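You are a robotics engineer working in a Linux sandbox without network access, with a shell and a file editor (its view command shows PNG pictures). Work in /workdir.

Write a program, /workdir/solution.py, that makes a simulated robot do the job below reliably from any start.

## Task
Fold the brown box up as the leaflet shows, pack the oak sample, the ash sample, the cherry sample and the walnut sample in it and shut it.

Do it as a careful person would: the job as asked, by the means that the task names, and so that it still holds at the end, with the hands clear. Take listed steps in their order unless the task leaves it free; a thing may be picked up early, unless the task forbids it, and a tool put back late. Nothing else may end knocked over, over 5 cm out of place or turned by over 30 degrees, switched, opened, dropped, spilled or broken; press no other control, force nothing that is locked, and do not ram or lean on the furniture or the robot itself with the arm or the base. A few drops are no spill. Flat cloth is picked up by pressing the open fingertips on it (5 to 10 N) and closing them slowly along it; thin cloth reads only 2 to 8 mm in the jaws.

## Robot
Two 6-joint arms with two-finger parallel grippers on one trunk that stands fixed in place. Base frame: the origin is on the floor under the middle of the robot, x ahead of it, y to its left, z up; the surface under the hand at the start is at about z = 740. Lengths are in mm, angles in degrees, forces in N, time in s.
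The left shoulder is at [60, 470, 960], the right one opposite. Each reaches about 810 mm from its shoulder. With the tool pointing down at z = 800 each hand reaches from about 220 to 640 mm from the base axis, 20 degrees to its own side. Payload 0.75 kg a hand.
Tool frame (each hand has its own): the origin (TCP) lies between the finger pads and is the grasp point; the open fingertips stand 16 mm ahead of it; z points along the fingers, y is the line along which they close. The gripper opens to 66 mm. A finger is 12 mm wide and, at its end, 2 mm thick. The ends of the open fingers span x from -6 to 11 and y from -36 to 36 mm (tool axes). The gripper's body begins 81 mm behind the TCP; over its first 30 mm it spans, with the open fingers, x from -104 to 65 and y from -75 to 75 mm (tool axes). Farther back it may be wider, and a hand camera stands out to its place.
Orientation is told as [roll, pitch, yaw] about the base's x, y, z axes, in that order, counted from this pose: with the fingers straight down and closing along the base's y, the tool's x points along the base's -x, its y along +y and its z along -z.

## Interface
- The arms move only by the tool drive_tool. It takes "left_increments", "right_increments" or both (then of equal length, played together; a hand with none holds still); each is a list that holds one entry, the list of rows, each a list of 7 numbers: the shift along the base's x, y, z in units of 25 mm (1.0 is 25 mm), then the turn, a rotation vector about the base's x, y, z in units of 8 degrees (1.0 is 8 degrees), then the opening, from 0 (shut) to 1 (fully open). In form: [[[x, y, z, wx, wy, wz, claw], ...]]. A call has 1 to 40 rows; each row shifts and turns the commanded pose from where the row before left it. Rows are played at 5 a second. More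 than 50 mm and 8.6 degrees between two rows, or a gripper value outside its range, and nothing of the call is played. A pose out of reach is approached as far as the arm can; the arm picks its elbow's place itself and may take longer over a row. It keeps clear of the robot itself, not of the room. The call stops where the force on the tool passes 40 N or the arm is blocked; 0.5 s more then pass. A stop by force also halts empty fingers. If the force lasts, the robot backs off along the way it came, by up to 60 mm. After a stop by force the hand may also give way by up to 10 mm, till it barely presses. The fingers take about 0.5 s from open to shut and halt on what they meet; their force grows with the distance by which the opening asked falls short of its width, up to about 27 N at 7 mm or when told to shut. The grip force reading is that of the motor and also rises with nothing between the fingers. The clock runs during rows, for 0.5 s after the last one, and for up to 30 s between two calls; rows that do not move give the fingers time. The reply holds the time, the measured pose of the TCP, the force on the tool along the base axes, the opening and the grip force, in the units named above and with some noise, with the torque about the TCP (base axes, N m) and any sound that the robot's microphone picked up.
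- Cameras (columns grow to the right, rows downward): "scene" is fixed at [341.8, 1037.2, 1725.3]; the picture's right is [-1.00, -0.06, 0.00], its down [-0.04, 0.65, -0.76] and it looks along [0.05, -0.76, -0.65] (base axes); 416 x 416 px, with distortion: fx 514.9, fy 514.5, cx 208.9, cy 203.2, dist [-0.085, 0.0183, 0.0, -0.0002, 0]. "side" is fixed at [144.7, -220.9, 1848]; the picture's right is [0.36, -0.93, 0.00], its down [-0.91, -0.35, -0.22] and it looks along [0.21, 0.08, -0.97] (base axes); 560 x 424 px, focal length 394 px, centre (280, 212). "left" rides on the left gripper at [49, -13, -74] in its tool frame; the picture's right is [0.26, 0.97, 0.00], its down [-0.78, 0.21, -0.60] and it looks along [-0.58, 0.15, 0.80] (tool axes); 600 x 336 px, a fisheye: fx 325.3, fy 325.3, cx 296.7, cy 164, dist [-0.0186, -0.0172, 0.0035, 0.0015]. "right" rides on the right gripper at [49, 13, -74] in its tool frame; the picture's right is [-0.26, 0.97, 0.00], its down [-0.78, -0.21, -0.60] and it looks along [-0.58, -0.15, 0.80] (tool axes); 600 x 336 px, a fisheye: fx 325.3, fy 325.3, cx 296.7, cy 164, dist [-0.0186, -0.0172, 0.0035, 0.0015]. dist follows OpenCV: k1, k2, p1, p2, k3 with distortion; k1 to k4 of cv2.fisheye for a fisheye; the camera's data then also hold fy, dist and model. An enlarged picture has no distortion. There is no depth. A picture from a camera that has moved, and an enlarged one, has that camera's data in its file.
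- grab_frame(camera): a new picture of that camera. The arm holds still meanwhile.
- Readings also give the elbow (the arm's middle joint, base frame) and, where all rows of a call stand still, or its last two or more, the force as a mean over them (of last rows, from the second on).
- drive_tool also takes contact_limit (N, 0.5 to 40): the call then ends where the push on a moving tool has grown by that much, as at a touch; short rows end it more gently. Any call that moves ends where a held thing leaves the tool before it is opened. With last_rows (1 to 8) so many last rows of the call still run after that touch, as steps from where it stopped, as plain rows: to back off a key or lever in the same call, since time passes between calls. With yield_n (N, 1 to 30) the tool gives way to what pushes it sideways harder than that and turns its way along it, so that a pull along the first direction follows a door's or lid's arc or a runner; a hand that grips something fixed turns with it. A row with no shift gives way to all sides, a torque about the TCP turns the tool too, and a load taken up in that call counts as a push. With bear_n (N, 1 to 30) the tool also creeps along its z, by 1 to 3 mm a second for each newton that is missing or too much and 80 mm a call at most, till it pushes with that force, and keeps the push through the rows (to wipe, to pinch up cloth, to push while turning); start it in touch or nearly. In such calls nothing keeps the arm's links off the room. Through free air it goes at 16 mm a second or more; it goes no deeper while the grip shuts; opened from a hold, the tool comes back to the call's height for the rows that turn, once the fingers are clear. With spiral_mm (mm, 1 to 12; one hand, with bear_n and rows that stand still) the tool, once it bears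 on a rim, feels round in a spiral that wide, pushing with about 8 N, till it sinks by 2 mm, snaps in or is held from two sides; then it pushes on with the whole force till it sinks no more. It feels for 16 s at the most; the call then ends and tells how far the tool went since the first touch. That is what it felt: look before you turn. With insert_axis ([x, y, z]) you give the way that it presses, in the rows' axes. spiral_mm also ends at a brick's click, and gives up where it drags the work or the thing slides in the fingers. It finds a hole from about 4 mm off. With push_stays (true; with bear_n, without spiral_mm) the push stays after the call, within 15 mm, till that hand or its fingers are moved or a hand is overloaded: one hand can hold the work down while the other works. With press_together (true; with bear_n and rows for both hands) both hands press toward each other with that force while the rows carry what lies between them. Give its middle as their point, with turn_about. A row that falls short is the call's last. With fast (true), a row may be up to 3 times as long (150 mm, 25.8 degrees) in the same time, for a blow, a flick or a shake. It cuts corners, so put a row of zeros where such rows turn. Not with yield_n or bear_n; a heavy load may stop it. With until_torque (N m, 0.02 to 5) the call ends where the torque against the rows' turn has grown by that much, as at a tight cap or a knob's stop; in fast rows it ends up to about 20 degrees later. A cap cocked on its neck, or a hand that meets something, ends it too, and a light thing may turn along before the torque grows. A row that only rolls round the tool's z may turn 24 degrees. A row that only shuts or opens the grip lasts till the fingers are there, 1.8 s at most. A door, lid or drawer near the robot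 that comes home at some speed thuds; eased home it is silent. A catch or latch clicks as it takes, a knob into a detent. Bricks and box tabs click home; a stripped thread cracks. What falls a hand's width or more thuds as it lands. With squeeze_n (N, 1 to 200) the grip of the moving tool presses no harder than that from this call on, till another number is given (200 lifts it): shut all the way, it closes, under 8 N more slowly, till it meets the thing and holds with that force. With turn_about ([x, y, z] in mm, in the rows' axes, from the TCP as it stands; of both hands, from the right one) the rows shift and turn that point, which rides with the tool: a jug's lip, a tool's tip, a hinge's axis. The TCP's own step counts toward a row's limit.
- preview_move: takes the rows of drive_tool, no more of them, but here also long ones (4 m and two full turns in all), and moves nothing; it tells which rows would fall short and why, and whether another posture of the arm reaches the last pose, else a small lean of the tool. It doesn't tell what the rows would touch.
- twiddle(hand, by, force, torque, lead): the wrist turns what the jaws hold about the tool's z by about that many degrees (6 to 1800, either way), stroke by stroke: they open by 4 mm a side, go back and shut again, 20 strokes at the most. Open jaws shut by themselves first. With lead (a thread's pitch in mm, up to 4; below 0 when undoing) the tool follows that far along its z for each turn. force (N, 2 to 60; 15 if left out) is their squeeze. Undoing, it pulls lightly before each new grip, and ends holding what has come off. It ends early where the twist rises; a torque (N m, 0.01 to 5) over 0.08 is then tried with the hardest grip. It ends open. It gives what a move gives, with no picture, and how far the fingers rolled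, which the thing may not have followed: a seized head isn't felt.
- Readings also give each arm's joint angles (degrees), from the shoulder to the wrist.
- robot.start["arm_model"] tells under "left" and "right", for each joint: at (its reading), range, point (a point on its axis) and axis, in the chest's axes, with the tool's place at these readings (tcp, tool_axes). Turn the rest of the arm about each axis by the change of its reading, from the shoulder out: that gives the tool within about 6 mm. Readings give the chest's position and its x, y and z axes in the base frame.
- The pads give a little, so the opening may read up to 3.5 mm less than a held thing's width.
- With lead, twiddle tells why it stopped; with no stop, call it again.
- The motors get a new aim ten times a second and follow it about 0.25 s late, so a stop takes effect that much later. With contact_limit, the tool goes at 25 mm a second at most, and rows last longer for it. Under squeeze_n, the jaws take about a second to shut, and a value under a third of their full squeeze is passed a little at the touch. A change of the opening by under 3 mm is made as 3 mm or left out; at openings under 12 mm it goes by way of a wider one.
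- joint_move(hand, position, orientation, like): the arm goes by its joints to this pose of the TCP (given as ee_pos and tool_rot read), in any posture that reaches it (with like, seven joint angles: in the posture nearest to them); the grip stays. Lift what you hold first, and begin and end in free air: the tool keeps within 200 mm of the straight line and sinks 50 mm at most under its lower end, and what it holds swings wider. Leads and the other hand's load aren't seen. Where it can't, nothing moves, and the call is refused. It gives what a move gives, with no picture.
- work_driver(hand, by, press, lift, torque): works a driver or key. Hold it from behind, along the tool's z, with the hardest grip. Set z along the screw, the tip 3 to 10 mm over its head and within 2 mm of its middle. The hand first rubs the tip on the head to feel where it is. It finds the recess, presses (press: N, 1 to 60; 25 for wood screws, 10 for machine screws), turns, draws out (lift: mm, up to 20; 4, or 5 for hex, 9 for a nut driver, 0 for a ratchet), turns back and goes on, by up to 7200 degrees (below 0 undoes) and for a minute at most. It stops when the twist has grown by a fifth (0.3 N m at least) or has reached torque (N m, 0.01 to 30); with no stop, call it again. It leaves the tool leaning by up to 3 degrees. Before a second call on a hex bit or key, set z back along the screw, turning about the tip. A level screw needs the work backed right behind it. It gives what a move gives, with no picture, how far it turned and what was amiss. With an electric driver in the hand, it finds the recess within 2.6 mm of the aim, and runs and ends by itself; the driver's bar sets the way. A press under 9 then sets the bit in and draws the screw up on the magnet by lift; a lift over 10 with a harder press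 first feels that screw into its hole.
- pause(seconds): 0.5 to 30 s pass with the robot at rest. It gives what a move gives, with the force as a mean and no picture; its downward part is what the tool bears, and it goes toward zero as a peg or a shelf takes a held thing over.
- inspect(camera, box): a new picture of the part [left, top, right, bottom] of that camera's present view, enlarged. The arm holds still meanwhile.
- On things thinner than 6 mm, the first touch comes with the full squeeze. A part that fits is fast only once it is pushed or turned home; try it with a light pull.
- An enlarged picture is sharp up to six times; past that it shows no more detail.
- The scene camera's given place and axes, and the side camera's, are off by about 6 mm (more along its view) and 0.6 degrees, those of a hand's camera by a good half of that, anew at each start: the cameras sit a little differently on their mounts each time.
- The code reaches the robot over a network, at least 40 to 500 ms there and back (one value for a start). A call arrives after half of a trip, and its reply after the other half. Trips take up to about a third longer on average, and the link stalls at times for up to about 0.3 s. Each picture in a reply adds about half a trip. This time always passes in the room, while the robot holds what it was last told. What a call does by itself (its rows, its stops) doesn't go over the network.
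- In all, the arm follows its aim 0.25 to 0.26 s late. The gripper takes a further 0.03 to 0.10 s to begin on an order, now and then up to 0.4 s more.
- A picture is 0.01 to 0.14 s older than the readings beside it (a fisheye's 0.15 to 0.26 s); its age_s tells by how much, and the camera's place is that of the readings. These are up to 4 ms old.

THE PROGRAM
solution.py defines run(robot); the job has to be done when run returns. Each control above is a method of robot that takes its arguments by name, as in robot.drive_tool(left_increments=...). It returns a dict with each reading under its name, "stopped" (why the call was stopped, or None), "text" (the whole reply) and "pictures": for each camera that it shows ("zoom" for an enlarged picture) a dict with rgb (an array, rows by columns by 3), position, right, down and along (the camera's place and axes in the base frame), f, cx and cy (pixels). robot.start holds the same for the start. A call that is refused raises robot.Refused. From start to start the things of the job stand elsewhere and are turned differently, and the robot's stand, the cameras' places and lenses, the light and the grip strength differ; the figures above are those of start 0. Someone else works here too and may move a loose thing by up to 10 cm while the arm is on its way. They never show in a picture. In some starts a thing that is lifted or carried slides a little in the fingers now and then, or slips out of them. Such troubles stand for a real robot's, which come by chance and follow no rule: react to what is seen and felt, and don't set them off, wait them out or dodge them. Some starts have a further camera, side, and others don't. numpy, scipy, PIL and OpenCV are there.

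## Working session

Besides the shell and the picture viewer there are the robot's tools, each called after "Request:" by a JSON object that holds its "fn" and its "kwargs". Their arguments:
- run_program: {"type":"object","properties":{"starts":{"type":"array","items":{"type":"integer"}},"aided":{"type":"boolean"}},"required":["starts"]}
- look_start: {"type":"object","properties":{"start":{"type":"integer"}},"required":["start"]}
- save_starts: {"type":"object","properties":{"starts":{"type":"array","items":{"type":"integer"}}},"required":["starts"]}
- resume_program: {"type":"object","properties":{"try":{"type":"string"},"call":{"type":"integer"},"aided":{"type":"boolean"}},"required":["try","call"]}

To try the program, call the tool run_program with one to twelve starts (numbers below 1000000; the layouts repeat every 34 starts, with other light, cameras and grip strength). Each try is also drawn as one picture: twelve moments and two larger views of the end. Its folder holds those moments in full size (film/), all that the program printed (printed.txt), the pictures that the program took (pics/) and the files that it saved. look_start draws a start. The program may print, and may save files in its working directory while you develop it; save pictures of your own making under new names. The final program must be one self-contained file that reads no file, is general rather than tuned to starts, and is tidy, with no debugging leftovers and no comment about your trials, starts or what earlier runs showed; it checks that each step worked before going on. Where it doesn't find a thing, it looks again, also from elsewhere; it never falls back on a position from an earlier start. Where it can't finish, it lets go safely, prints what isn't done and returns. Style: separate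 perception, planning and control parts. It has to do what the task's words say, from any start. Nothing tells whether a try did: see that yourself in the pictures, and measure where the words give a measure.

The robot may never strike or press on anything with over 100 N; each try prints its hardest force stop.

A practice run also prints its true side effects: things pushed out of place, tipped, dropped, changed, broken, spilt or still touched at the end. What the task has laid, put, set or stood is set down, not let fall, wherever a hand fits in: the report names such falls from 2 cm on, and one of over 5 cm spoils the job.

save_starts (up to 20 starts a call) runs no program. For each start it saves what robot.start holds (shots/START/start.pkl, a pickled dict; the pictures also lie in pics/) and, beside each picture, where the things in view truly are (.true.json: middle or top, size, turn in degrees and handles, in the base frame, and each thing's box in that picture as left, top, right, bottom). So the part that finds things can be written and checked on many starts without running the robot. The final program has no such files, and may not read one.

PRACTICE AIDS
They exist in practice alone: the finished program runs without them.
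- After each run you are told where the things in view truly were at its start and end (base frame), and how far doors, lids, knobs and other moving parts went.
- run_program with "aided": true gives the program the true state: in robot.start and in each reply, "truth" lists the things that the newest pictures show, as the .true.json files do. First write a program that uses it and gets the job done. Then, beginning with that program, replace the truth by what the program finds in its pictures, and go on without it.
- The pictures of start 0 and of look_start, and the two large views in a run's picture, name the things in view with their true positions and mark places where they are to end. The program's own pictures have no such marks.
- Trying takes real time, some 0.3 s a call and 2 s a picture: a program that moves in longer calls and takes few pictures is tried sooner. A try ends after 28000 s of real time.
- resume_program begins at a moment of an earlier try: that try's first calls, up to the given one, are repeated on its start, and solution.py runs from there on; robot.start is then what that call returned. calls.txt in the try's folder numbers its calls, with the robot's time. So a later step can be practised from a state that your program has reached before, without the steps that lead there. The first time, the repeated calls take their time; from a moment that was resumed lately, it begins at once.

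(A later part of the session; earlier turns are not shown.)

```bash
cd /workdir; ls; wc -l src/*.py exp/*.py
```

```text
exp
last.sh
pics
runs
shots
show.sh
solution.py
src
start0
   11 src/00_head.py
  172 src/10_geometry.py
  238 src/20_vision.py
  178 src/40_planning.py
  136 src/50_control.py
   29 exp/dev.py
   59 exp/dry.py
   40 exp/e1.py
   22 exp/e10.py
   25 exp/e11.py
   10 exp/e12.py
   29 exp/e13.py
   12 exp/e14.py
   18 exp/e15.py
    8 exp/e16.py
    4 exp/e17.py
   20 exp/e2.py
   17 exp/e3.py
   20 exp/e4.py
   14 exp/e5.py
   22 exp/e6.py
   28 exp/e7.py
   24 exp/e8.py
   34 exp/e9.py
  130 exp/lib0.py
   55 exp/lib1.py
   10 exp/mk.py
   13 exp/mont.py
   28 exp/pnp.py
   77 exp/steps.py
    4 exp/t.py
 1487 total
```

```bash
cd /workdir; cat exp/steps.py; cat exp/e17.py; cat exp/lib1.py
```

```text
def see(rig,hand,mm=5,deg=2):
    S=rig.survey; S.unsettle(mm,deg); ok=S.absorb(rig.look(hand)); print('see',hand,ok,np.array(S.quality),S.state[36:]); return ok
def drag(rig,target):
    S=rig.survey; L,R=rig.arms['left'],rig.arms['right']; spots={R:vec(0,-70,CARD),L:vec(0,260,CARD)}
    def aim(arm,box,lift=0,press=0,way=0*X):
        P=box@spots[arm]; return fingertip(P+Z*lift,facing(arm.hand,P,max(0,(np.linalg.norm((P-SHOULDER[arm.hand])[:2])-520)/3)),0,push=press*(-Z+0.35*way))
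    B=S.box
    rig.travel({a:aim(a,B,12) for a in spots}); rig.play({a:straight(a.aim,[aim(a,B,0,9)]) for a in spots}); st(rig,'press',R,L)
    n=12; boxes=[on_table(*(B.p+(target.p-B.p)*t)[:2],B.yaw+wrap(target.yaw-B.yaw)*t) for t in eased(n)]
    way={a:unit(target@spots[a]-B@spots[a]) for a in spots}
    rig.play({a:[aim(a,b,0,9,way[a]) for b in boxes] for a in spots},rest=2); S.unsettle(10,3,target); st(rig,'dragged',R,L)
    rig.play({a:straight(a.aim,[aim(a,target,0,0),aim(a,target,15,0)]) for a in spots}); st(rig,'up',R,L)
def hold(rig,arm,spot,toward,lean=35,press=20):
    A=lambda *a: pressing(spot,toward,lean,*a).placed(rig.survey.box)
    rig.travel({arm:A(25,0)}); rig.move(arm,A(2,0),A(0,press)); st(rig,'hold',arm)
def nip(rig,arm,f,top=30,dwell=0):
    S=rig.survey; h=arm.hand
    def s2(tag): st(rig,f'{tag} Q{rig.reply[h+"_gripper_force"]}',arm)
    A=lambda *a,**k: f.nip(*a,**k).placed(S.box)
    r0=-3.5
    rig.travel({arm:A(r0,f.span,lift=40,out=7)}); see(rig,h,3,1)
    for attempt in range(3):
        rig.move(arm,A(r0,f.span,lift=4,out=7)); rig.settle(arm,within=1.5)
        rig.move(arm,A(r0,f.span,out=7,press=6),A(r0,f.span,out=-1,press=6,inward=6),speed=.6); s2('slid')
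        rig.move(arm,A(r0,f.span,press=22,inward=5),rest=0)
        rig.play({arm:[arm.aim.copy(opening=f.width-10)]},squeeze_n=10,rest=0); s2('squeeze')
        w=arm.width+2
        rig.move(arm,*[A(r,w,press=22,inward=5).copy(opening=f.width-10) for r in np.linspace(0,top,6)],speed=.8,rest=3+5*dwell); s2('rolled')
        held=arm.width>w-9
        rig.move(arm,A(top,66,press=6),A(top/2,66,press=6),A(0,66,press=3),A(0,66,lift=2),rest=0); s2('back')
        if held: return
def sweep(rig,arm,f,top,dwell=5,start=15,effort=1):
    S=rig.survey
    A=lambda *a,**k: f.behind(*a,**k).placed(S.box)
    if start<30:
        rig.move(arm,*[f.foot(*a).placed(S.box) for a in ((6,),(6,5),(-2,5,6))],speed=.6); st(rig,'foot',arm)
    rig.move(arm,*[A(t,effort=effort) for t in np.linspace(start,top,18)],rest=5*dwell); st(rig,f'swept {top}',arm)
    back=0.6*top-12
    rig.move(arm,*[A(t,effort=max(0,t-back-15)/(top-back)) for t in np.linspace(top,back,8)],speed=1.3); st(rig,'released',arm)
def lift(rig,arm,by=60): rig.move(arm,arm.aim.copy(push=(0,0,0)),arm.aim.copy(push=(0,0,0),shift=by*Z),speed=1.5,rest=0)
def side(rig,arm,s,y=-55):
    f=Fold('side',vec(s*86.5,y,0),s*X,50.5,176,upright(Y))
    nip(rig,arm,f,27); sweep(rig,arm,f,138,6,start=12); lift(rig,arm,45)
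    rig.survey.angles['side'+'+-'[s<0]]=80
def ear(rig,arm,s,end,top=118):
    A=lambda *a: ear_aim(s,end,*a).placed(rig.survey.box)
    rig.travel({arm:A(-20).copy(shift=55*Z)})
    rig.move(arm,*[A(t) for t in np.linspace(-20,40,5)],speed=.8); st(rig,'ear40',arm)
    rig.move(arm,*[A(t) for t in np.linspace(40,top,7)],speed=.8,rest=20); st(rig,'ear',arm)
    rig.move(arm,*[A(t,0) for t in np.linspace(top,50,6)],A(50,0).copy(shift=50*Z),speed=1.2); st(rig,'ear free')
    rig.survey.angles[('front','back')[end>0]+' ear'+'+-'[s<0]]=78
def right(rig,arm,s,y=-20):
    f=Fold('side',vec(s*86.5,y,0),s*X,50.5,176,upright(Y))
    A=lambda *a,**k: f.behind(*a,**k).placed(rig.survey.box)
    rig.travel({arm:A(62,effort=0).copy(shift=30*Z)})
    rig.move(arm,A(62,effort=0),A(80,effort=0),A(92,effort=.5),speed=.7,rest=3); st(rig,'righted',arm)
    rig.move(arm,A(70,effort=0),A(70,effort=0).copy(shift=35*Z)); st(rig,'left')
def front1(rig,arm):
    S=rig.survey; R=upright(-X)
    f=Fold('inner',vec(0,-148.5,0),-Y,48.1,170,R,12)
    nip(rig,arm,f,30)
    A=lambda *a,**k: scooping_aim(R,*a,**k).placed(S.box)
    P=lambda y,z: fingertip(vec(0,y,z),leaning(R,-Y,35),OPENING,-Y).placed(S.box)
    rig.move(arm,P(-204,6),P(-204,0).copy(push=-3*Z),P(-191,0).copy(push=-3*Z+3*Y),speed=.6); st(rig,'under',arm)
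    rig.move(arm,A(5,9,8,1),A(20,12,10,1.5),A(36,13,10,1.5),speed=.6); st(rig,'scooped',arm)
    rig.move(arm,A(22,8,6),A(12,4,4),A(10,4,4,gap=22)); st(rig,'set')
def front2(rig,arm):
    S=rig.survey; R=upright(-X)
    A=lambda *a,**k: rolling_aim(R,*a,**k).placed(S.box)
    a=A(14,5,5,20,gap=12)
    rig.move(arm,arm.aim.copy(shift=45*Z),a.copy(shift=45*Z),a,squeeze_n=200); rig.settle(arm,within=1.5); st(rig,'behind',arm)
    for way in (((14,5,5,20,(1,0)),(25,10,9,20,(2.5,0)),(33,18,15,20,(3,-1.5)),(36,30,20,30,(2.5,-1.5))),((39,44,21,40,(2,-1.5)),(43,56,21,50,(1.5,-2))),((60,58,20,58,(1,-2.5)),(74,60,20,58,(.5,-3)),),((80,68,20,58,(0,-4)),),((81,80,20,58,(-1.5,-6)),),((82,75,35,58,(-2.5,-8)),),((84,70,55,58,(-3,-8)),),((86,72,68,58,(-3,-6)),),((86,72,68,None,(0,-5)),),((88,80,78,None,(0,-4)),),((90,88,90,None,(0,-3)),)):
        rig.move(arm,*[A(*w) for w in way],speed=.5); st(rig,str(way[-1][:3]),arm)
        assert distance(arm.tool,arm.aim.tool)<32
    rig.play({arm:[arm.aim.copy(opening=0)]},rest=3); st(rig,'pinch',arm)
    rig.play({arm:[arm.aim.copy(opening=35)]},rest=2); st(rig,'open',arm)
    lift(rig,arm,60)
def run(robot):
    rig=restore(robot); S=rig.survey; L,R=rig.arms['left'],rig.arms['right']
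    front1(rig,R); dump(rig,'front1')
    front2(rig,R); zoom(rig,'side',S.box@vec(0,-80,0),170); dump(rig,'front2')

import builtins, signal, pickle, base64, traceback
np.set_printoptions(precision=1, suppress=True, linewidth=200)
def _dog(*a): raise SystemExit('watchdog')
signal.signal(signal.SIGALRM,_dog); signal.alarm(2400)
def print(*a):
    with open('out.txt','a') as f: builtins.print(*a,file=f)
def dump(rig,tag,extra=None):
    st=dict(survey={k:v for k,v in rig.survey.__dict__.items()},extra=extra,arms={h:dict(order=a.order,goal=a.goal,heading=a.heading,opening=a.opening,aim=(a.aim.tool.p,a.aim.tool.R,a.aim.opening,a.aim.push,a.aim.at)) for h,a in rig.arms.items()})
    rig.reply=rig.robot.pause(seconds=0.5)
    builtins.print('CMD',tag,rig.reply['clock'],base64.b64encode(pickle.dumps(st)).decode(),file=open('state.txt','a'))
def restore(robot):
    robot.start=robot.pause(seconds=0.5)
    rig=Rig(robot); st=pickle.loads(base64.b64decode(STATE)); rig.survey.__dict__.update(st['survey']); rig.extra=st['extra']
    for h,a in rig.arms.items():
        d=st['arms'][h]; p,R,*rest=d.pop('aim'); a.__dict__.update(d); a.aim=Aim(Pose(p,R),*rest)
    return rig
def angles(r):
    return ' '.join(f"{''.join(w[0] for w in t['name'].split()[2:])}={t['now']:.0f}" for t in r.get('truth',[]) if 'now' in t and abs(t['now'])>1)+' '+' '.join(f"box{[int(x) for x in t['centre']]} {t['yaw']:.0f}/{t.get('tilt')}" for t in r.get('truth',[]) if t['name']=='brown box')
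def true_box(r):
    t=[t for t in r['truth'] if t['name']=='brown box'][0]; return on_table(*t['centre'][:2],t['yaw'])
_cams={}
def zoom(rig,cam,P,half):
    if cam not in _cams: _cams[cam]=rig.look(cam)
    c=_cams[cam]; u,v=c.project(np.array(P,float)); W,H=c.size
    hh=min(half*c.focal[0]/np.linalg.norm(P-c.pose.p),H/2); hw=hh*W/H
    u=np.clip(u,hw,W-hw); v=np.clip(v,hh,H-hh)
    return rig.robot.inspect(camera=cam,box=[float(x) for x in (u-hw,v-hh,u+hw,v+hh)])
def st(rig,tag,*arms):
    B=rig.survey.box.inverse(); s=tag
    for a in arms:
        s+=f" {a.hand[0]} at{B@(a.tool@a.aim.at)} err{B.R@(a.tool@a.aim.at-a.aim.tool@a.aim.at)} r{B.R@turn_between(a.aim.tool.R,a.tool.R)} F{B.R@a.force} w{a.width}"
    print(s,angles(rig.reply),('STOP '+str(rig.reply['stopped'])) if rig.reply.get('stopped') else '',' '.join(l for l in rig.reply.get('text','').split('\n') if 'sound' in l.lower() or 'click' in l.lower() or 'short' in l.lower()))
_play=Rig.play
def _logged(self,ways,*a,**k):
    ok=_play(self,ways,*a,**k)
    with open('log.pkl','ab') as f: pickle.dump(({h:dict(order=a.order,goal=a.goal,heading=a.heading,joints=a.joints,push=a.aim.push,at=a.aim.at,moved=a in ways) for h,a in self.arms.items()},{a:v for a,v in self.reply.items() if a!='pictures'}),f)
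    if not ok: print('STOPPED',self.reply['stopped'],[l[:200] for l in self.reply['text'].split('\n') if 'reach' in l])
    return ok
Rig.play=_logged
def natural(hand,p,lean=0,spin=0,side=0):
    d=np.array(p)-SHOULDER[hand]; az=math.degrees(math.atan2(d[1],d[0]))
    return Pose(p,turn(Z,az)@turn(X,side)@turn(Y,-lean)@turn(Z,spin)@TOOL_DOWN)
def peek(rig,arm,target,dist,lean,spin,side):
    T=natural(arm.hand,target,lean,spin,side); look=T.R@vec(-.58,0,.8)
    return Aim(T.shifted(-look*dist-T.R@vec(49,0,-74)),OPENING)
def park(hand): return Aim(arm_chain(hand,vec(5,-15,105,0,90,0))[0],OPENING)
def calibrate(rig):
    S=rig.survey; L,R=rig.arms['left'],rig.arms['right']
    for dist,lean,spin,side in ((300,-15,0,0),(260,0,75,-20),(260,0,-75,20),(280,-25,0,-25)):
        rig.travel({L:peek(rig,L,S.box@vec(0,220,0),dist,lean,spin,side),R:peek(rig,R,S.box@vec(0,-110,0),dist,lean,-spin,-side)})
        st(rig,'cal',L,R)
        for h in SHOULDER:
            print(h,S.absorb(rig.look(h)),np.array(S.quality))
    print(S.state[:12],S.state[12:24],S.state[36:])
```

```bash
cd /workdir; cat src/00_head.py src/10_geometry.py src/40_planning.py src/50_control.py
```

```text
"""Fold a roll-end mailer box from its flat blank, pack four wood samples in it and shut it.

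Lengths are in mm, angles in degrees. The parts are: geometry, perception, planning, control and the job.
"""
import math

import cv2
import numpy as np
from scipy.optimize import least_squares
from scipy.spatial.transform import Rotation


# ======================================================================================
# Geometry
# ======================================================================================

TABLE_Z = 740.0
X, Y, Z = np.eye(3)


def vec(*values):
    return np.array(values, float)


def unit(v):
    v = np.asarray(v, float)
    return v / np.linalg.norm(v)


def turn(axis, degrees):
    """Rotation matrix about an axis."""
    x, y, z = unit(axis)
    k = np.array([[0, -z, y], [z, 0, -x], [-y, x, 0]])
    a = math.radians(degrees)
    return np.eye(3) + math.sin(a) * k + (1 - math.cos(a)) * k @ k


def turn_by(rotvec):
    return Rotation.from_rotvec(rotvec, degrees=True).as_matrix()


def turn_between(start, end):
    """Rotation vector that takes one orientation to another."""
    return Rotation.from_matrix(end @ start.T).as_rotvec(degrees=True)


def wrap(degrees):
    return (degrees + 180.0) % 360.0 - 180.0


class Pose:
    """A rigid placement: position p and axes R."""

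    def __init__(self, p=(0, 0, 0), R=np.eye(3)):
        self.p = np.array(p, float)
        self.R = np.array(R, float)

    def __matmul__(self, other):
        if isinstance(other, Pose):
            return Pose(self.p + self.R @ other.p, self.R @ other.R)
        return np.asarray(other, float) @ self.R.T + self.p

    def inverse(self):
        return Pose(-self.R.T @ self.p, self.R.T)

    def shifted(self, by):
        return Pose(self.p + by, self.R)

    @property
    def yaw(self):
        return math.degrees(math.atan2(self.R[1, 0], self.R[0, 0]))


def nudged(pose, by):
    """The pose shifted by the first three numbers and turned about its own origin by the last three."""
    return Pose(pose.p + by[:3], turn_by(by[3:]) @ pose.R)


def on_table(x, y, yaw):
    return Pose((x, y, TABLE_Z), turn(Z, yaw))


# The box's frame lies under the middle of its floor: y toward the lid, z up.
CARD = 3.0
FLOOR_X, FLOOR_Y, WALL = 86.5, 91.6, 50.0
SAMPLE = vec(66, 46, 20)


def _whole(half):
    return half + [(-x, y) for x, y in reversed(half)]


def _panels():
    """name: (parent, point on the crease, crease's axis, outline on the flat blank)"""
    panels = {
        "floor": (None, (0, 0), X, _whole([(86.5, -91.6), (86.5, 91.6)])),
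        "front": ("floor", (0, -91.6), -X, _whole([(88.5, -142.0), (88.5, -97.0), (86.5, -91.6)])),
        "top": ("front", (0, -141.6), -X, _whole([(84.3, -148.5), (84.8, -141.6)])),
        "inner": ("top", (0, -148.5), -X, _whole([(29, -196.6), (33, -199.6), (62, -199.6), (66, -196.6),
                                                   (80.5, -196.6), (84.2, -148.5)])),
        "back": ("floor", (0, 91.6), X, _whole([(86.8, 91.6), (86.8, 141.6)])),
        "lid": ("back", (0, 141.6), X, _whole([(83, 141.6), (83, 314.6)])),
        "flap": ("lid", (0, 314.6), X, _whole([(77.5, 314.6), (65.4, 356.2)])),
    }
    for s, tag in ((1, "+"), (-1, "-")):
        def flip(points):
            return [(s * x, y) for x, y in points][::s]
        panels["side" + tag] = ("floor", (s * 86.5, 0), -s * Y,
                                flip([(86.5, -88.2), (137, -88.2), (137, 88.2), (86.5, 88.2)]))
        panels["front ear" + tag] = ("side" + tag, (s * 112, -88.2), -X,
                                     flip([(90.3, -148), (124.5, -148), (135.1, -128.5), (135.1, -88.2), (90.3, -88.2)]))
        panels["back ear" + tag] = ("side" + tag, (s * 112, 88.2), X,
                                    flip([(90.2, 88.2), (135, 88.2), (135, 125), (125, 145), (90.2, 145)]))
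        panels["wing" + tag] = ("lid", (s * 82, 228), -s * Y,
                                flip([(82, 147.5), (90.8, 149.7), (97.5, 154), (107.5, 164.5), (116.4, 178),
                                      (124.2, 193.6), (124.2, 291.2), (82, 308.6)]))
    return panels


PANELS = _panels()


def panel_poses(angles):
    """For each panel, the pose that takes its place on the flat blank to its place at these crease angles."""
    poses = {}
    for name, (parent, point, axis, _) in PANELS.items():
        if parent is None:
            poses[name] = Pose()
            continue
        R = turn(axis, angles.get(name, 0.0))
        crease = vec(*point, CARD / 2)
        poses[name] = poses[parent] @ Pose(crease - R @ crease, R)
    return poses


# The arms: waist, shoulder, elbow, forearm roll, wrist pitch, wrist roll.
SHOULDER = {"left": vec(60, 470, 960), "right": vec(60, -470, 960)}
SENSE = {"left": -1.0, "right": 1.0}
UPPER_ARM, FOREARM, HAND = vec(60, 0, 300), 300.0, 200.0
JOINT_RANGE = np.array([[-175, 175], [-104, 70], [2, 178], [-175, 175], [-105, 126], [-175, 175]], float)
WRIST_TO_TOOL = np.array([[0, 0, 1], [0, 1, 0], [-1, 0, 0.0]])
TOOL_DOWN = np.diag([-1.0, 1.0, -1.0])
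OPENING, TIP = 66.0, 16.5


def arm_chain(hand, q):
    """Tool pose, joint axes and points on them at joint angles q."""
    s = SENSE[hand]
    waist = turn(Z, s * q[0])
    elbow = SHOULDER[hand] + waist @ turn(Y, q[1]) @ UPPER_ARM
    forearm = waist @ turn(Y, q[1] + q[2] - 90)
    wrist = elbow + forearm[:, 0] * FOREARM
    rolled = forearm @ turn(X, s * q[3])
    R = rolled @ turn(Y, q[4]) @ turn(X, s * q[5]) @ WRIST_TO_TOOL
    axes = np.array([s * Z, waist[:, 1], waist[:, 1], s * forearm[:, 0], rolled[:, 1], s * R[:, 2]])
    points = np.array([SHOULDER[hand], SHOULDER[hand], elbow, wrist, wrist, wrist])
    return Pose(wrist + R[:, 2] * HAND, R), axes, points


def arm_joints(hand, tool):
    """Joint angles (elbow up, wrist bent down) for a tool pose, or None if it is out of reach."""
    s = SENSE[hand]
    w = tool.p - HAND * tool.R[:, 2] - SHOULDER[hand]
    upper, d = np.linalg.norm(UPPER_ARM), np.linalg.norm(w)
    if not 60 < d < upper + FOREARM - 0.5:
        return None
    azimuth, rise = math.degrees(math.atan2(w[1], w[0])), math.asin(w[2] / d)
    a = math.acos((upper ** 2 + d * d - FOREARM ** 2) / (2 * upper * d))
    b = math.acos((FOREARM ** 2 + d * d - upper ** 2) / (2 * FOREARM * d))
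    shoulder = 90 - math.degrees(rise + a + math.atan2(UPPER_ARM[0], UPPER_ARM[2]))
    pitch = math.degrees(b - rise)
    m = (turn(Z, azimuth) @ turn(Y, pitch)).T @ tool.R @ WRIST_TO_TOOL.T
    bend = math.degrees(math.acos(min(1.0, max(-1.0, m[0, 0]))))
    roll, spin = math.degrees(math.atan2(m[1, 0], -m[2, 0])), math.degrees(math.atan2(m[0, 1], m[0, 2]))
    return vec(s * azimuth, shoulder, pitch + 90 - shoulder, s * roll, bend, s * spin)


def tool_axes(along, closing):
    """Tool orientation with the fingers along one direction, closing as nearly as can be along another."""
    z = unit(along)
    y = unit(closing - z * np.dot(closing, z))
    return np.column_stack([np.cross(y, z), y, z])



# ======================================================================================
# Planning
# ======================================================================================

class Aim:
    """A tool pose with the opening, and a push (base axes, N) that a point of the tool is to exert."""

    def __init__(self, tool, opening, push=(0, 0, 0), at=(0, 0, TIP)):
        self.tool, self.opening = tool, float(opening)
        self.push, self.at = np.array(push, float), np.array(at, float)

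    def copy(self, opening=None, push=None, shift=(0, 0, 0)):
        return Aim(self.tool.shifted(shift), self.opening if opening is None else opening,
                   self.push if push is None else push, self.at)

    def placed(self, frame):
        return Aim(frame @ self.tool, self.opening, frame.R @ self.push, self.at)

    def toward(self, other, t):
        tool = nudged(self.tool, t * np.r_[other.tool.p - self.tool.p, turn_between(self.tool.R, other.tool.R)])
        return Aim(tool, *(a + t * (b - a) for a, b in
                           ((self.opening, other.opening), (self.push, other.push), (self.at, other.at))))


def distance(a, b):
    """How far two tool poses are apart, with a degree counted as a millimetre and a half."""
    return math.hypot(np.linalg.norm(a.p - b.p), 1.5 * np.linalg.norm(turn_between(a.R, b.R)))


def straight(start, aims, speed=1.0):
    """One aim for each row, along straight pieces, with a gentle start and end."""
    aims = [start, *aims]
    lengths = [max(np.linalg.norm(b.tool.p - a.tool.p) / 12, np.linalg.norm(turn_between(a.tool.R, b.tool.R)) / 4,
                   abs(b.opening - a.opening) / 25, np.linalg.norm(b.push - a.push) / 7, 1e-3) / speed
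               for a, b in zip(aims, aims[1:])]
    marks = np.r_[0, np.cumsum(lengths)]
    places = np.interp(eased(marks[-1]) * marks[-1], marks, np.arange(len(aims)))
    return [aims[i].toward(aims[i + 1], s - i) for s in places for i in [min(int(s), len(aims) - 2)]]


def eased(rows):
    """Shares of a way at the end of each row, for a way that takes so many rows at full speed."""
    steps = np.ones(math.ceil(rows) + (rows > 2))
    if rows > 2:
        steps[[0, -1]] = 0.5
    return np.cumsum(steps) / steps.sum()


# Outermost points of the gripper with its cameras, in the tool's frame.
HULL = np.array([(x, s * y, z) for s in (1, -1) for x, y, z in
                 [(6, 36, 17), (-6, 36, 17), (20, 76, -72), (-20, 76, -72), (20, 76, -100), (-20, 76, -100),
                  (65, 28, -66), (65, 28, -88), (-60, 25, -115), (-113, 25, -115), (-113, 25, -158)]], float)


def detour(hand, start, end, clearance=95.0):
    """A way through free air: up, across by the joints and down."""
    def raised(aim):
        return aim.copy(shift=Z * max(0.0, TABLE_Z + clearance - (aim.tool @ HULL)[:, 2].min()), push=(0, 0, 0))

    first, last = raised(start), raised(end)
    q0, q1 = arm_joints(hand, first.tool), arm_joints(hand, last.tool)
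    if q0 is None or q1 is None:
        raise Trouble(f"the {hand} hand has no way to {np.round(end.tool.p)}")
    across = [raised(Aim(arm_chain(hand, q0 + t * (q1 - q0))[0], first.opening + t * (last.opening - first.opening)))
              for t in np.linspace(0, 1, 13)[1:]]
    return straight(start, [first, *across, end], speed=1.8)


def upright(camera_side):
    """Fingers straight down, with the hand's camera toward this side."""
    return np.column_stack([camera_side, np.cross(-Z, camera_side), -Z])


def leaning(R, toward, degrees):
    """The same hand with its upper end leant toward a level direction."""
    return turn(np.cross(Z, toward), degrees) @ R


def fingertip(point, R, opening=0.0, side=None, push=(0, 0, 0)):
    """The aim that puts the shut fingers' tip, or that of the open finger on this side, at a point."""
    at = vec(0, 0 if side is None else np.sign(R[:, 1] @ side) * opening / 2, TIP)
    return Aim(Pose(point - R @ at, R), opening, push, at)


def facing(hand, point, lean=0.0):
    """The arm's easiest orientation at a point, leant toward its shoulder."""
    back = unit((SHOULDER[hand] - point) * vec(1, 1, 0))
    return leaning(upright(back), back, lean)


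def pressing(spot, toward, lean, lift=0.0, press=0.0):
    """Both fingertips on the card at a spot, the hand leaning out of the other's way."""
    R = leaning(upright(toward), toward, lean)
    at = vec(5.5, 0, TIP)
    return Aim(Pose(spot + (CARD + lift) * Z - R @ at, R), 50.0, -press * Z, at)


def crease_moment(angle, length):
    """What it takes, in N mm, to fold a crease of this length to an angle."""
    return 0.0216 * length * (0.45 * angle + 5)


class Fold:
    """The aims, in the box's frame, that raise a flat panel and fold it over."""

    def __init__(self, name, crease, outward, width, length, R, inset=10.0):
        self.name, self.crease, self.outward, self.R = name, crease, outward, R
        self.width, self.length, self.inset = width, length, inset
        self.span = width + inset - 1

    def nip(self, roll, opening, lift=0.0, out=0.0, press=0.0, inward=0.0):
        """One finger presses inside the crease; the other takes the free edge and rises as the hand rolls."""
        R = leaning(self.R, -self.outward, roll)
        return fingertip(self.crease + (out - self.inset) * self.outward + (CARD + lift) * Z, R, opening,
                         -self.outward, -press * Z - inward * self.outward)

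    def direction(self, angle):
        return self.outward * math.cos(math.radians(angle)) + Z * math.sin(math.radians(angle))

    def foot(self, out, press=0.0, inward=0.0):
        """The outer fingertip on the table, so far beyond the free edge."""
        return fingertip(self.crease + (self.width + out) * self.outward + (press == 0) * 4 * Z, self.R, OPENING,
                         self.outward, -press * Z - inward * self.outward)

    def behind(self, angle, depth=10.0, gap=0.0, effort=1.0):
        """The outer finger lies behind the panel at this angle, its tip so deep below the free edge."""
        normal = self.direction(angle + 90)
        edge = self.crease + CARD / 2 * (Z - normal) + (self.width - 1.5 + gap) * self.direction(angle)
        push = effort * (normal * crease_moment(angle, self.length) / (self.width - depth)
                         - self.direction(angle) * np.interp(angle, (55, 85), (4, 0)))
        return fingertip(edge - depth * self.direction(max(angle, 83.5)), self.R, OPENING, self.outward, push)


def ear_aim(side, end, angle, effort=1.0):
    """A fingertip low down behind the ear of this side (-1, 1) and end of the box, with the ear at this angle."""
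    along, ahead = (turn(Z, side * end * a) @ (end * Y) for a in (angle, angle + 90))
    point = vec(side * 90, end * 88.2, 12 + 13 * max(0.0, -side * along[0])) + 47 * along - CARD / 2 * ahead
    lean = (22 if side > 0 else np.interp(angle, (0, 90), (0, 16))) * end * Y + 12 * side * X * (end * along[1])
    R = leaning(turn(Z, side * end * max(angle, 0) / 2) @ upright(end * Y), lean, np.linalg.norm(lean))
    return fingertip(point, R, 45.0, -ahead, effort * ahead * crease_moment(max(angle, 0), 70) / 47)


def rising(angle):
    """The direction of a panel in front of the box that has been raised to this angle."""
    return vec(0, -math.cos(math.radians(angle)), math.sin(math.radians(angle)))


def on_roll(raised, top, inner, place):
    """A point on the outside of the inner wall, so far from its crease, with the three front creases at these angles."""
    return (vec(0, -FLOOR_Y, CARD / 2) + WALL * rising(raised) + 6.9 * rising(raised + top)
            + place * rising(raised + top + inner) - CARD / 2 * rising(raised + top + inner + 90))


def scooping_aim(R, raised, top, inner, push=0.0, gap=0.0):
    """The outer finger under the inner wall's edge."""
    direction = raised + top + inner
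    tip = on_roll(raised, top, inner, 48 + gap) - 9 * rising(max(direction, 48.5))
    return fingertip(tip, leaning(R, -Y, 35), OPENING, -Y, push * rising(direction + 90))


def rolling_aim(R, raised, top, inner, opening, push=(0, 0), depth=16.0, gap=0.0):
    """The finger on the box's side leads the inner wall's edge: first with its back, then with its tip.

    With no opening given, the other finger lies against the front wall.
    """
    direction = raised + top + inner
    tip = (on_roll(raised, top, inner, 48 + gap) - depth * rising(max(direction, np.interp(direction, (50, 100), (104, 116))))
           - Y * np.interp(direction, (170, 190), (2, 0)))
    if opening is None:
        opening = tip[1] - on_wall(raised, WALL)[1] - 1.5
    return fingertip(tip, leaning(R, -Y, np.interp(direction, (50, 100), (12, 0))), opening, Y, (0, *push))


def on_wall(raised, height):
    """A point on the outside of the front wall."""
    return vec(0, -FLOOR_Y, CARD / 2) + height * rising(raised) - CARD / 2 * rising(raised + 90)


# ======================================================================================
# Control
# ======================================================================================

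class Trouble(Exception):
    """A step did not come off."""


class Arm:
    """One arm. Turns true tool poses into orders that allow for its sag, friction and softness."""

    FRICTION = vec(0.25, 0.66, 0.36, 0.08, 0.0, 0.26)
    GIVE = np.degrees(1 / vec(46, 200, 190, 100, 90, 10.4))
    TRAIL = vec(0.25, 0.0, 0.0, 0.05, 0.45, 0.2)

    def __init__(self, hand, survey, reading):
        self.hand, self.survey = hand, survey
        self.note(reading)
        self.opening = min(OPENING, self.width)
        self.heading = np.zeros(6)
        self.goal = self.joints
        self.order = self.joints + self.sag(self.joints)
        self.aim = Aim(self.tool, self.opening)

    def note(self, reading):
        R = Rotation.from_euler("xyz", reading[self.hand + "_tool_rot"], degrees=True).as_matrix() @ TOOL_DOWN
        listed = np.delete(np.array(reading[self.hand + "_joint angles"], float), 2)
        exact = arm_joints(self.hand, Pose(reading[self.hand + "_ee_pos"], R))
        self.joints = exact if exact is not None and np.abs(exact - listed).max() < 1 else listed
        self.width = reading[self.hand + "_gripper_width"]
        self.force = np.array(reading[self.hand + "_contact_force"], float)

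    @property
    def tool(self):
        return arm_chain(self.hand, self.joints + self.survey.offsets(self.hand))[0]

    def sag(self, q):
        tool, _, points = arm_chain(self.hand, q)
        elbow, wrist, hand = (np.linalg.norm((p - points[0])[:2]) for p in (points[2], points[3], tool @ (-110 * Z)))
        return vec(0, -(0.9 * elbow + 0.9 * wrist + 1.9 * hand) / 1000, -0.2, 0, 0, 0)

    def bend(self, q, aim):
        """How far beyond the goal the joints have to be told to go, to push as wanted."""
        tool, axes, points = arm_chain(self.hand, q)
        return self.GIVE * (np.cross(axes, (tool @ aim.at - points) / 1000) @ aim.push)

    def solve(self, tool):
        q = arm_joints(self.hand, tool)
        if q is None:
            raise Trouble(f"the {self.hand} hand cannot reach {np.round(tool.p)}")
        return q - self.survey.offsets(self.hand)

    def rows(self, aims):
        """Rows for drive_tool that pass through these aims, one row each."""
        rows = []
        for aim in aims:
            goal = self.solve(aim.tool)
            step = goal - self.goal
            self.heading = np.clip(self.heading + step / 0.15, -1, 1)
            order = goal + self.sag(goal) + self.FRICTION * self.heading + self.bend(goal, aim)
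            rows.append(self.row(order + self.TRAIL * step * (aim is not aims[-1]), aim.opening))
            self.goal, self.aim = goal, aim
        return rows

    def row(self, order, opening):
        before, after = arm_chain(self.hand, self.order)[0], arm_chain(self.hand, order)[0]
        shift, spin = after.p - before.p, turn_between(before.R, after.R)
        share = min(1.0, 49.5 / max(np.linalg.norm(shift), 1e-9), 8.5 / max(np.linalg.norm(spin), 1e-9))
        if share < 1:
            order = arm_joints(self.hand, nudged(before, share * np.r_[shift, spin]))
        self.order, self.opening = order, opening
        return [float(v) for v in (*(share * shift / 25), *(share * spin / 8), np.clip(opening / OPENING, 0, 1))]

    def anchor(self):
        """At rest in free air, the joints show where the standing order truly lies."""
        self.order = self.joints + self.sag(self.joints) + self.FRICTION * self.heading
        self.goal = self.joints

    def halted(self):
        """After a stop, the robot's own aim is where the tool stands."""
        self.order, self.goal, self.heading = self.joints, self.joints, np.zeros(6)
        self.aim = Aim(self.tool, self.opening)


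class Rig:
    """Both arms and the cameras."""

    def __init__(self, robot):
        self.robot, self.survey = robot, Survey()
        self.arms = {hand: Arm(hand, self.survey, robot.start) for hand in SHOULDER}
        self.reply = robot.start

    def play(self, ways, rest=1, **options):
        """Plays a list of aims for each arm that is to move, together. Tells whether it ran to its end."""
        count = max(len(aims) for aims in ways.values()) + rest
        rows = {arm: arm.rows(aims + [aims[-1].copy() for _ in range(count - len(aims))]) for arm, aims in ways.items()}
        for first in range(0, count, 40):
            self.reply = self.robot.drive_tool(
                **{arm.hand + "_increments": [r[first:first + 40]] for arm, r in rows.items()}, **options)
            for arm in self.arms.values():
                arm.note(self.reply)
            if self.reply["stopped"]:
                for arm in ways:
                    arm.halted()
                return False
            if "out of reach" in self.reply["text"]:
                for arm in ways:
                    arm.anchor()
                    arm.aim = Aim(arm.tool, arm.opening)
                return False
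        return True

    def move(self, arm, *aims, speed=1.0, **options):
        return self.play({arm: straight(arm.aim, aims, speed)}, **options)

    def settle(self, *arms, within=1.2):
        """Takes out what is left of the error, in free air."""
        for _ in range(3):
            off = [arm for arm in arms if distance(arm.tool, arm.aim.tool) > within]
            if not off:
                return
            for arm in off:
                arm.anchor()
            self.play({arm: [arm.aim] for arm in off})

    def travel(self, goals):
        """Takes hands through free air to these aims."""
        self.play({arm: detour(arm.hand, arm.aim, aim) for arm, aim in goals.items()}, rest=2)
        for arm in goals:
            arm.anchor()

    def look(self, camera):
        picture = self.robot.grab_frame(camera=camera)["pictures"][camera]
        return View(picture, camera, self.arms[camera].joints if camera in self.arms else None)
```

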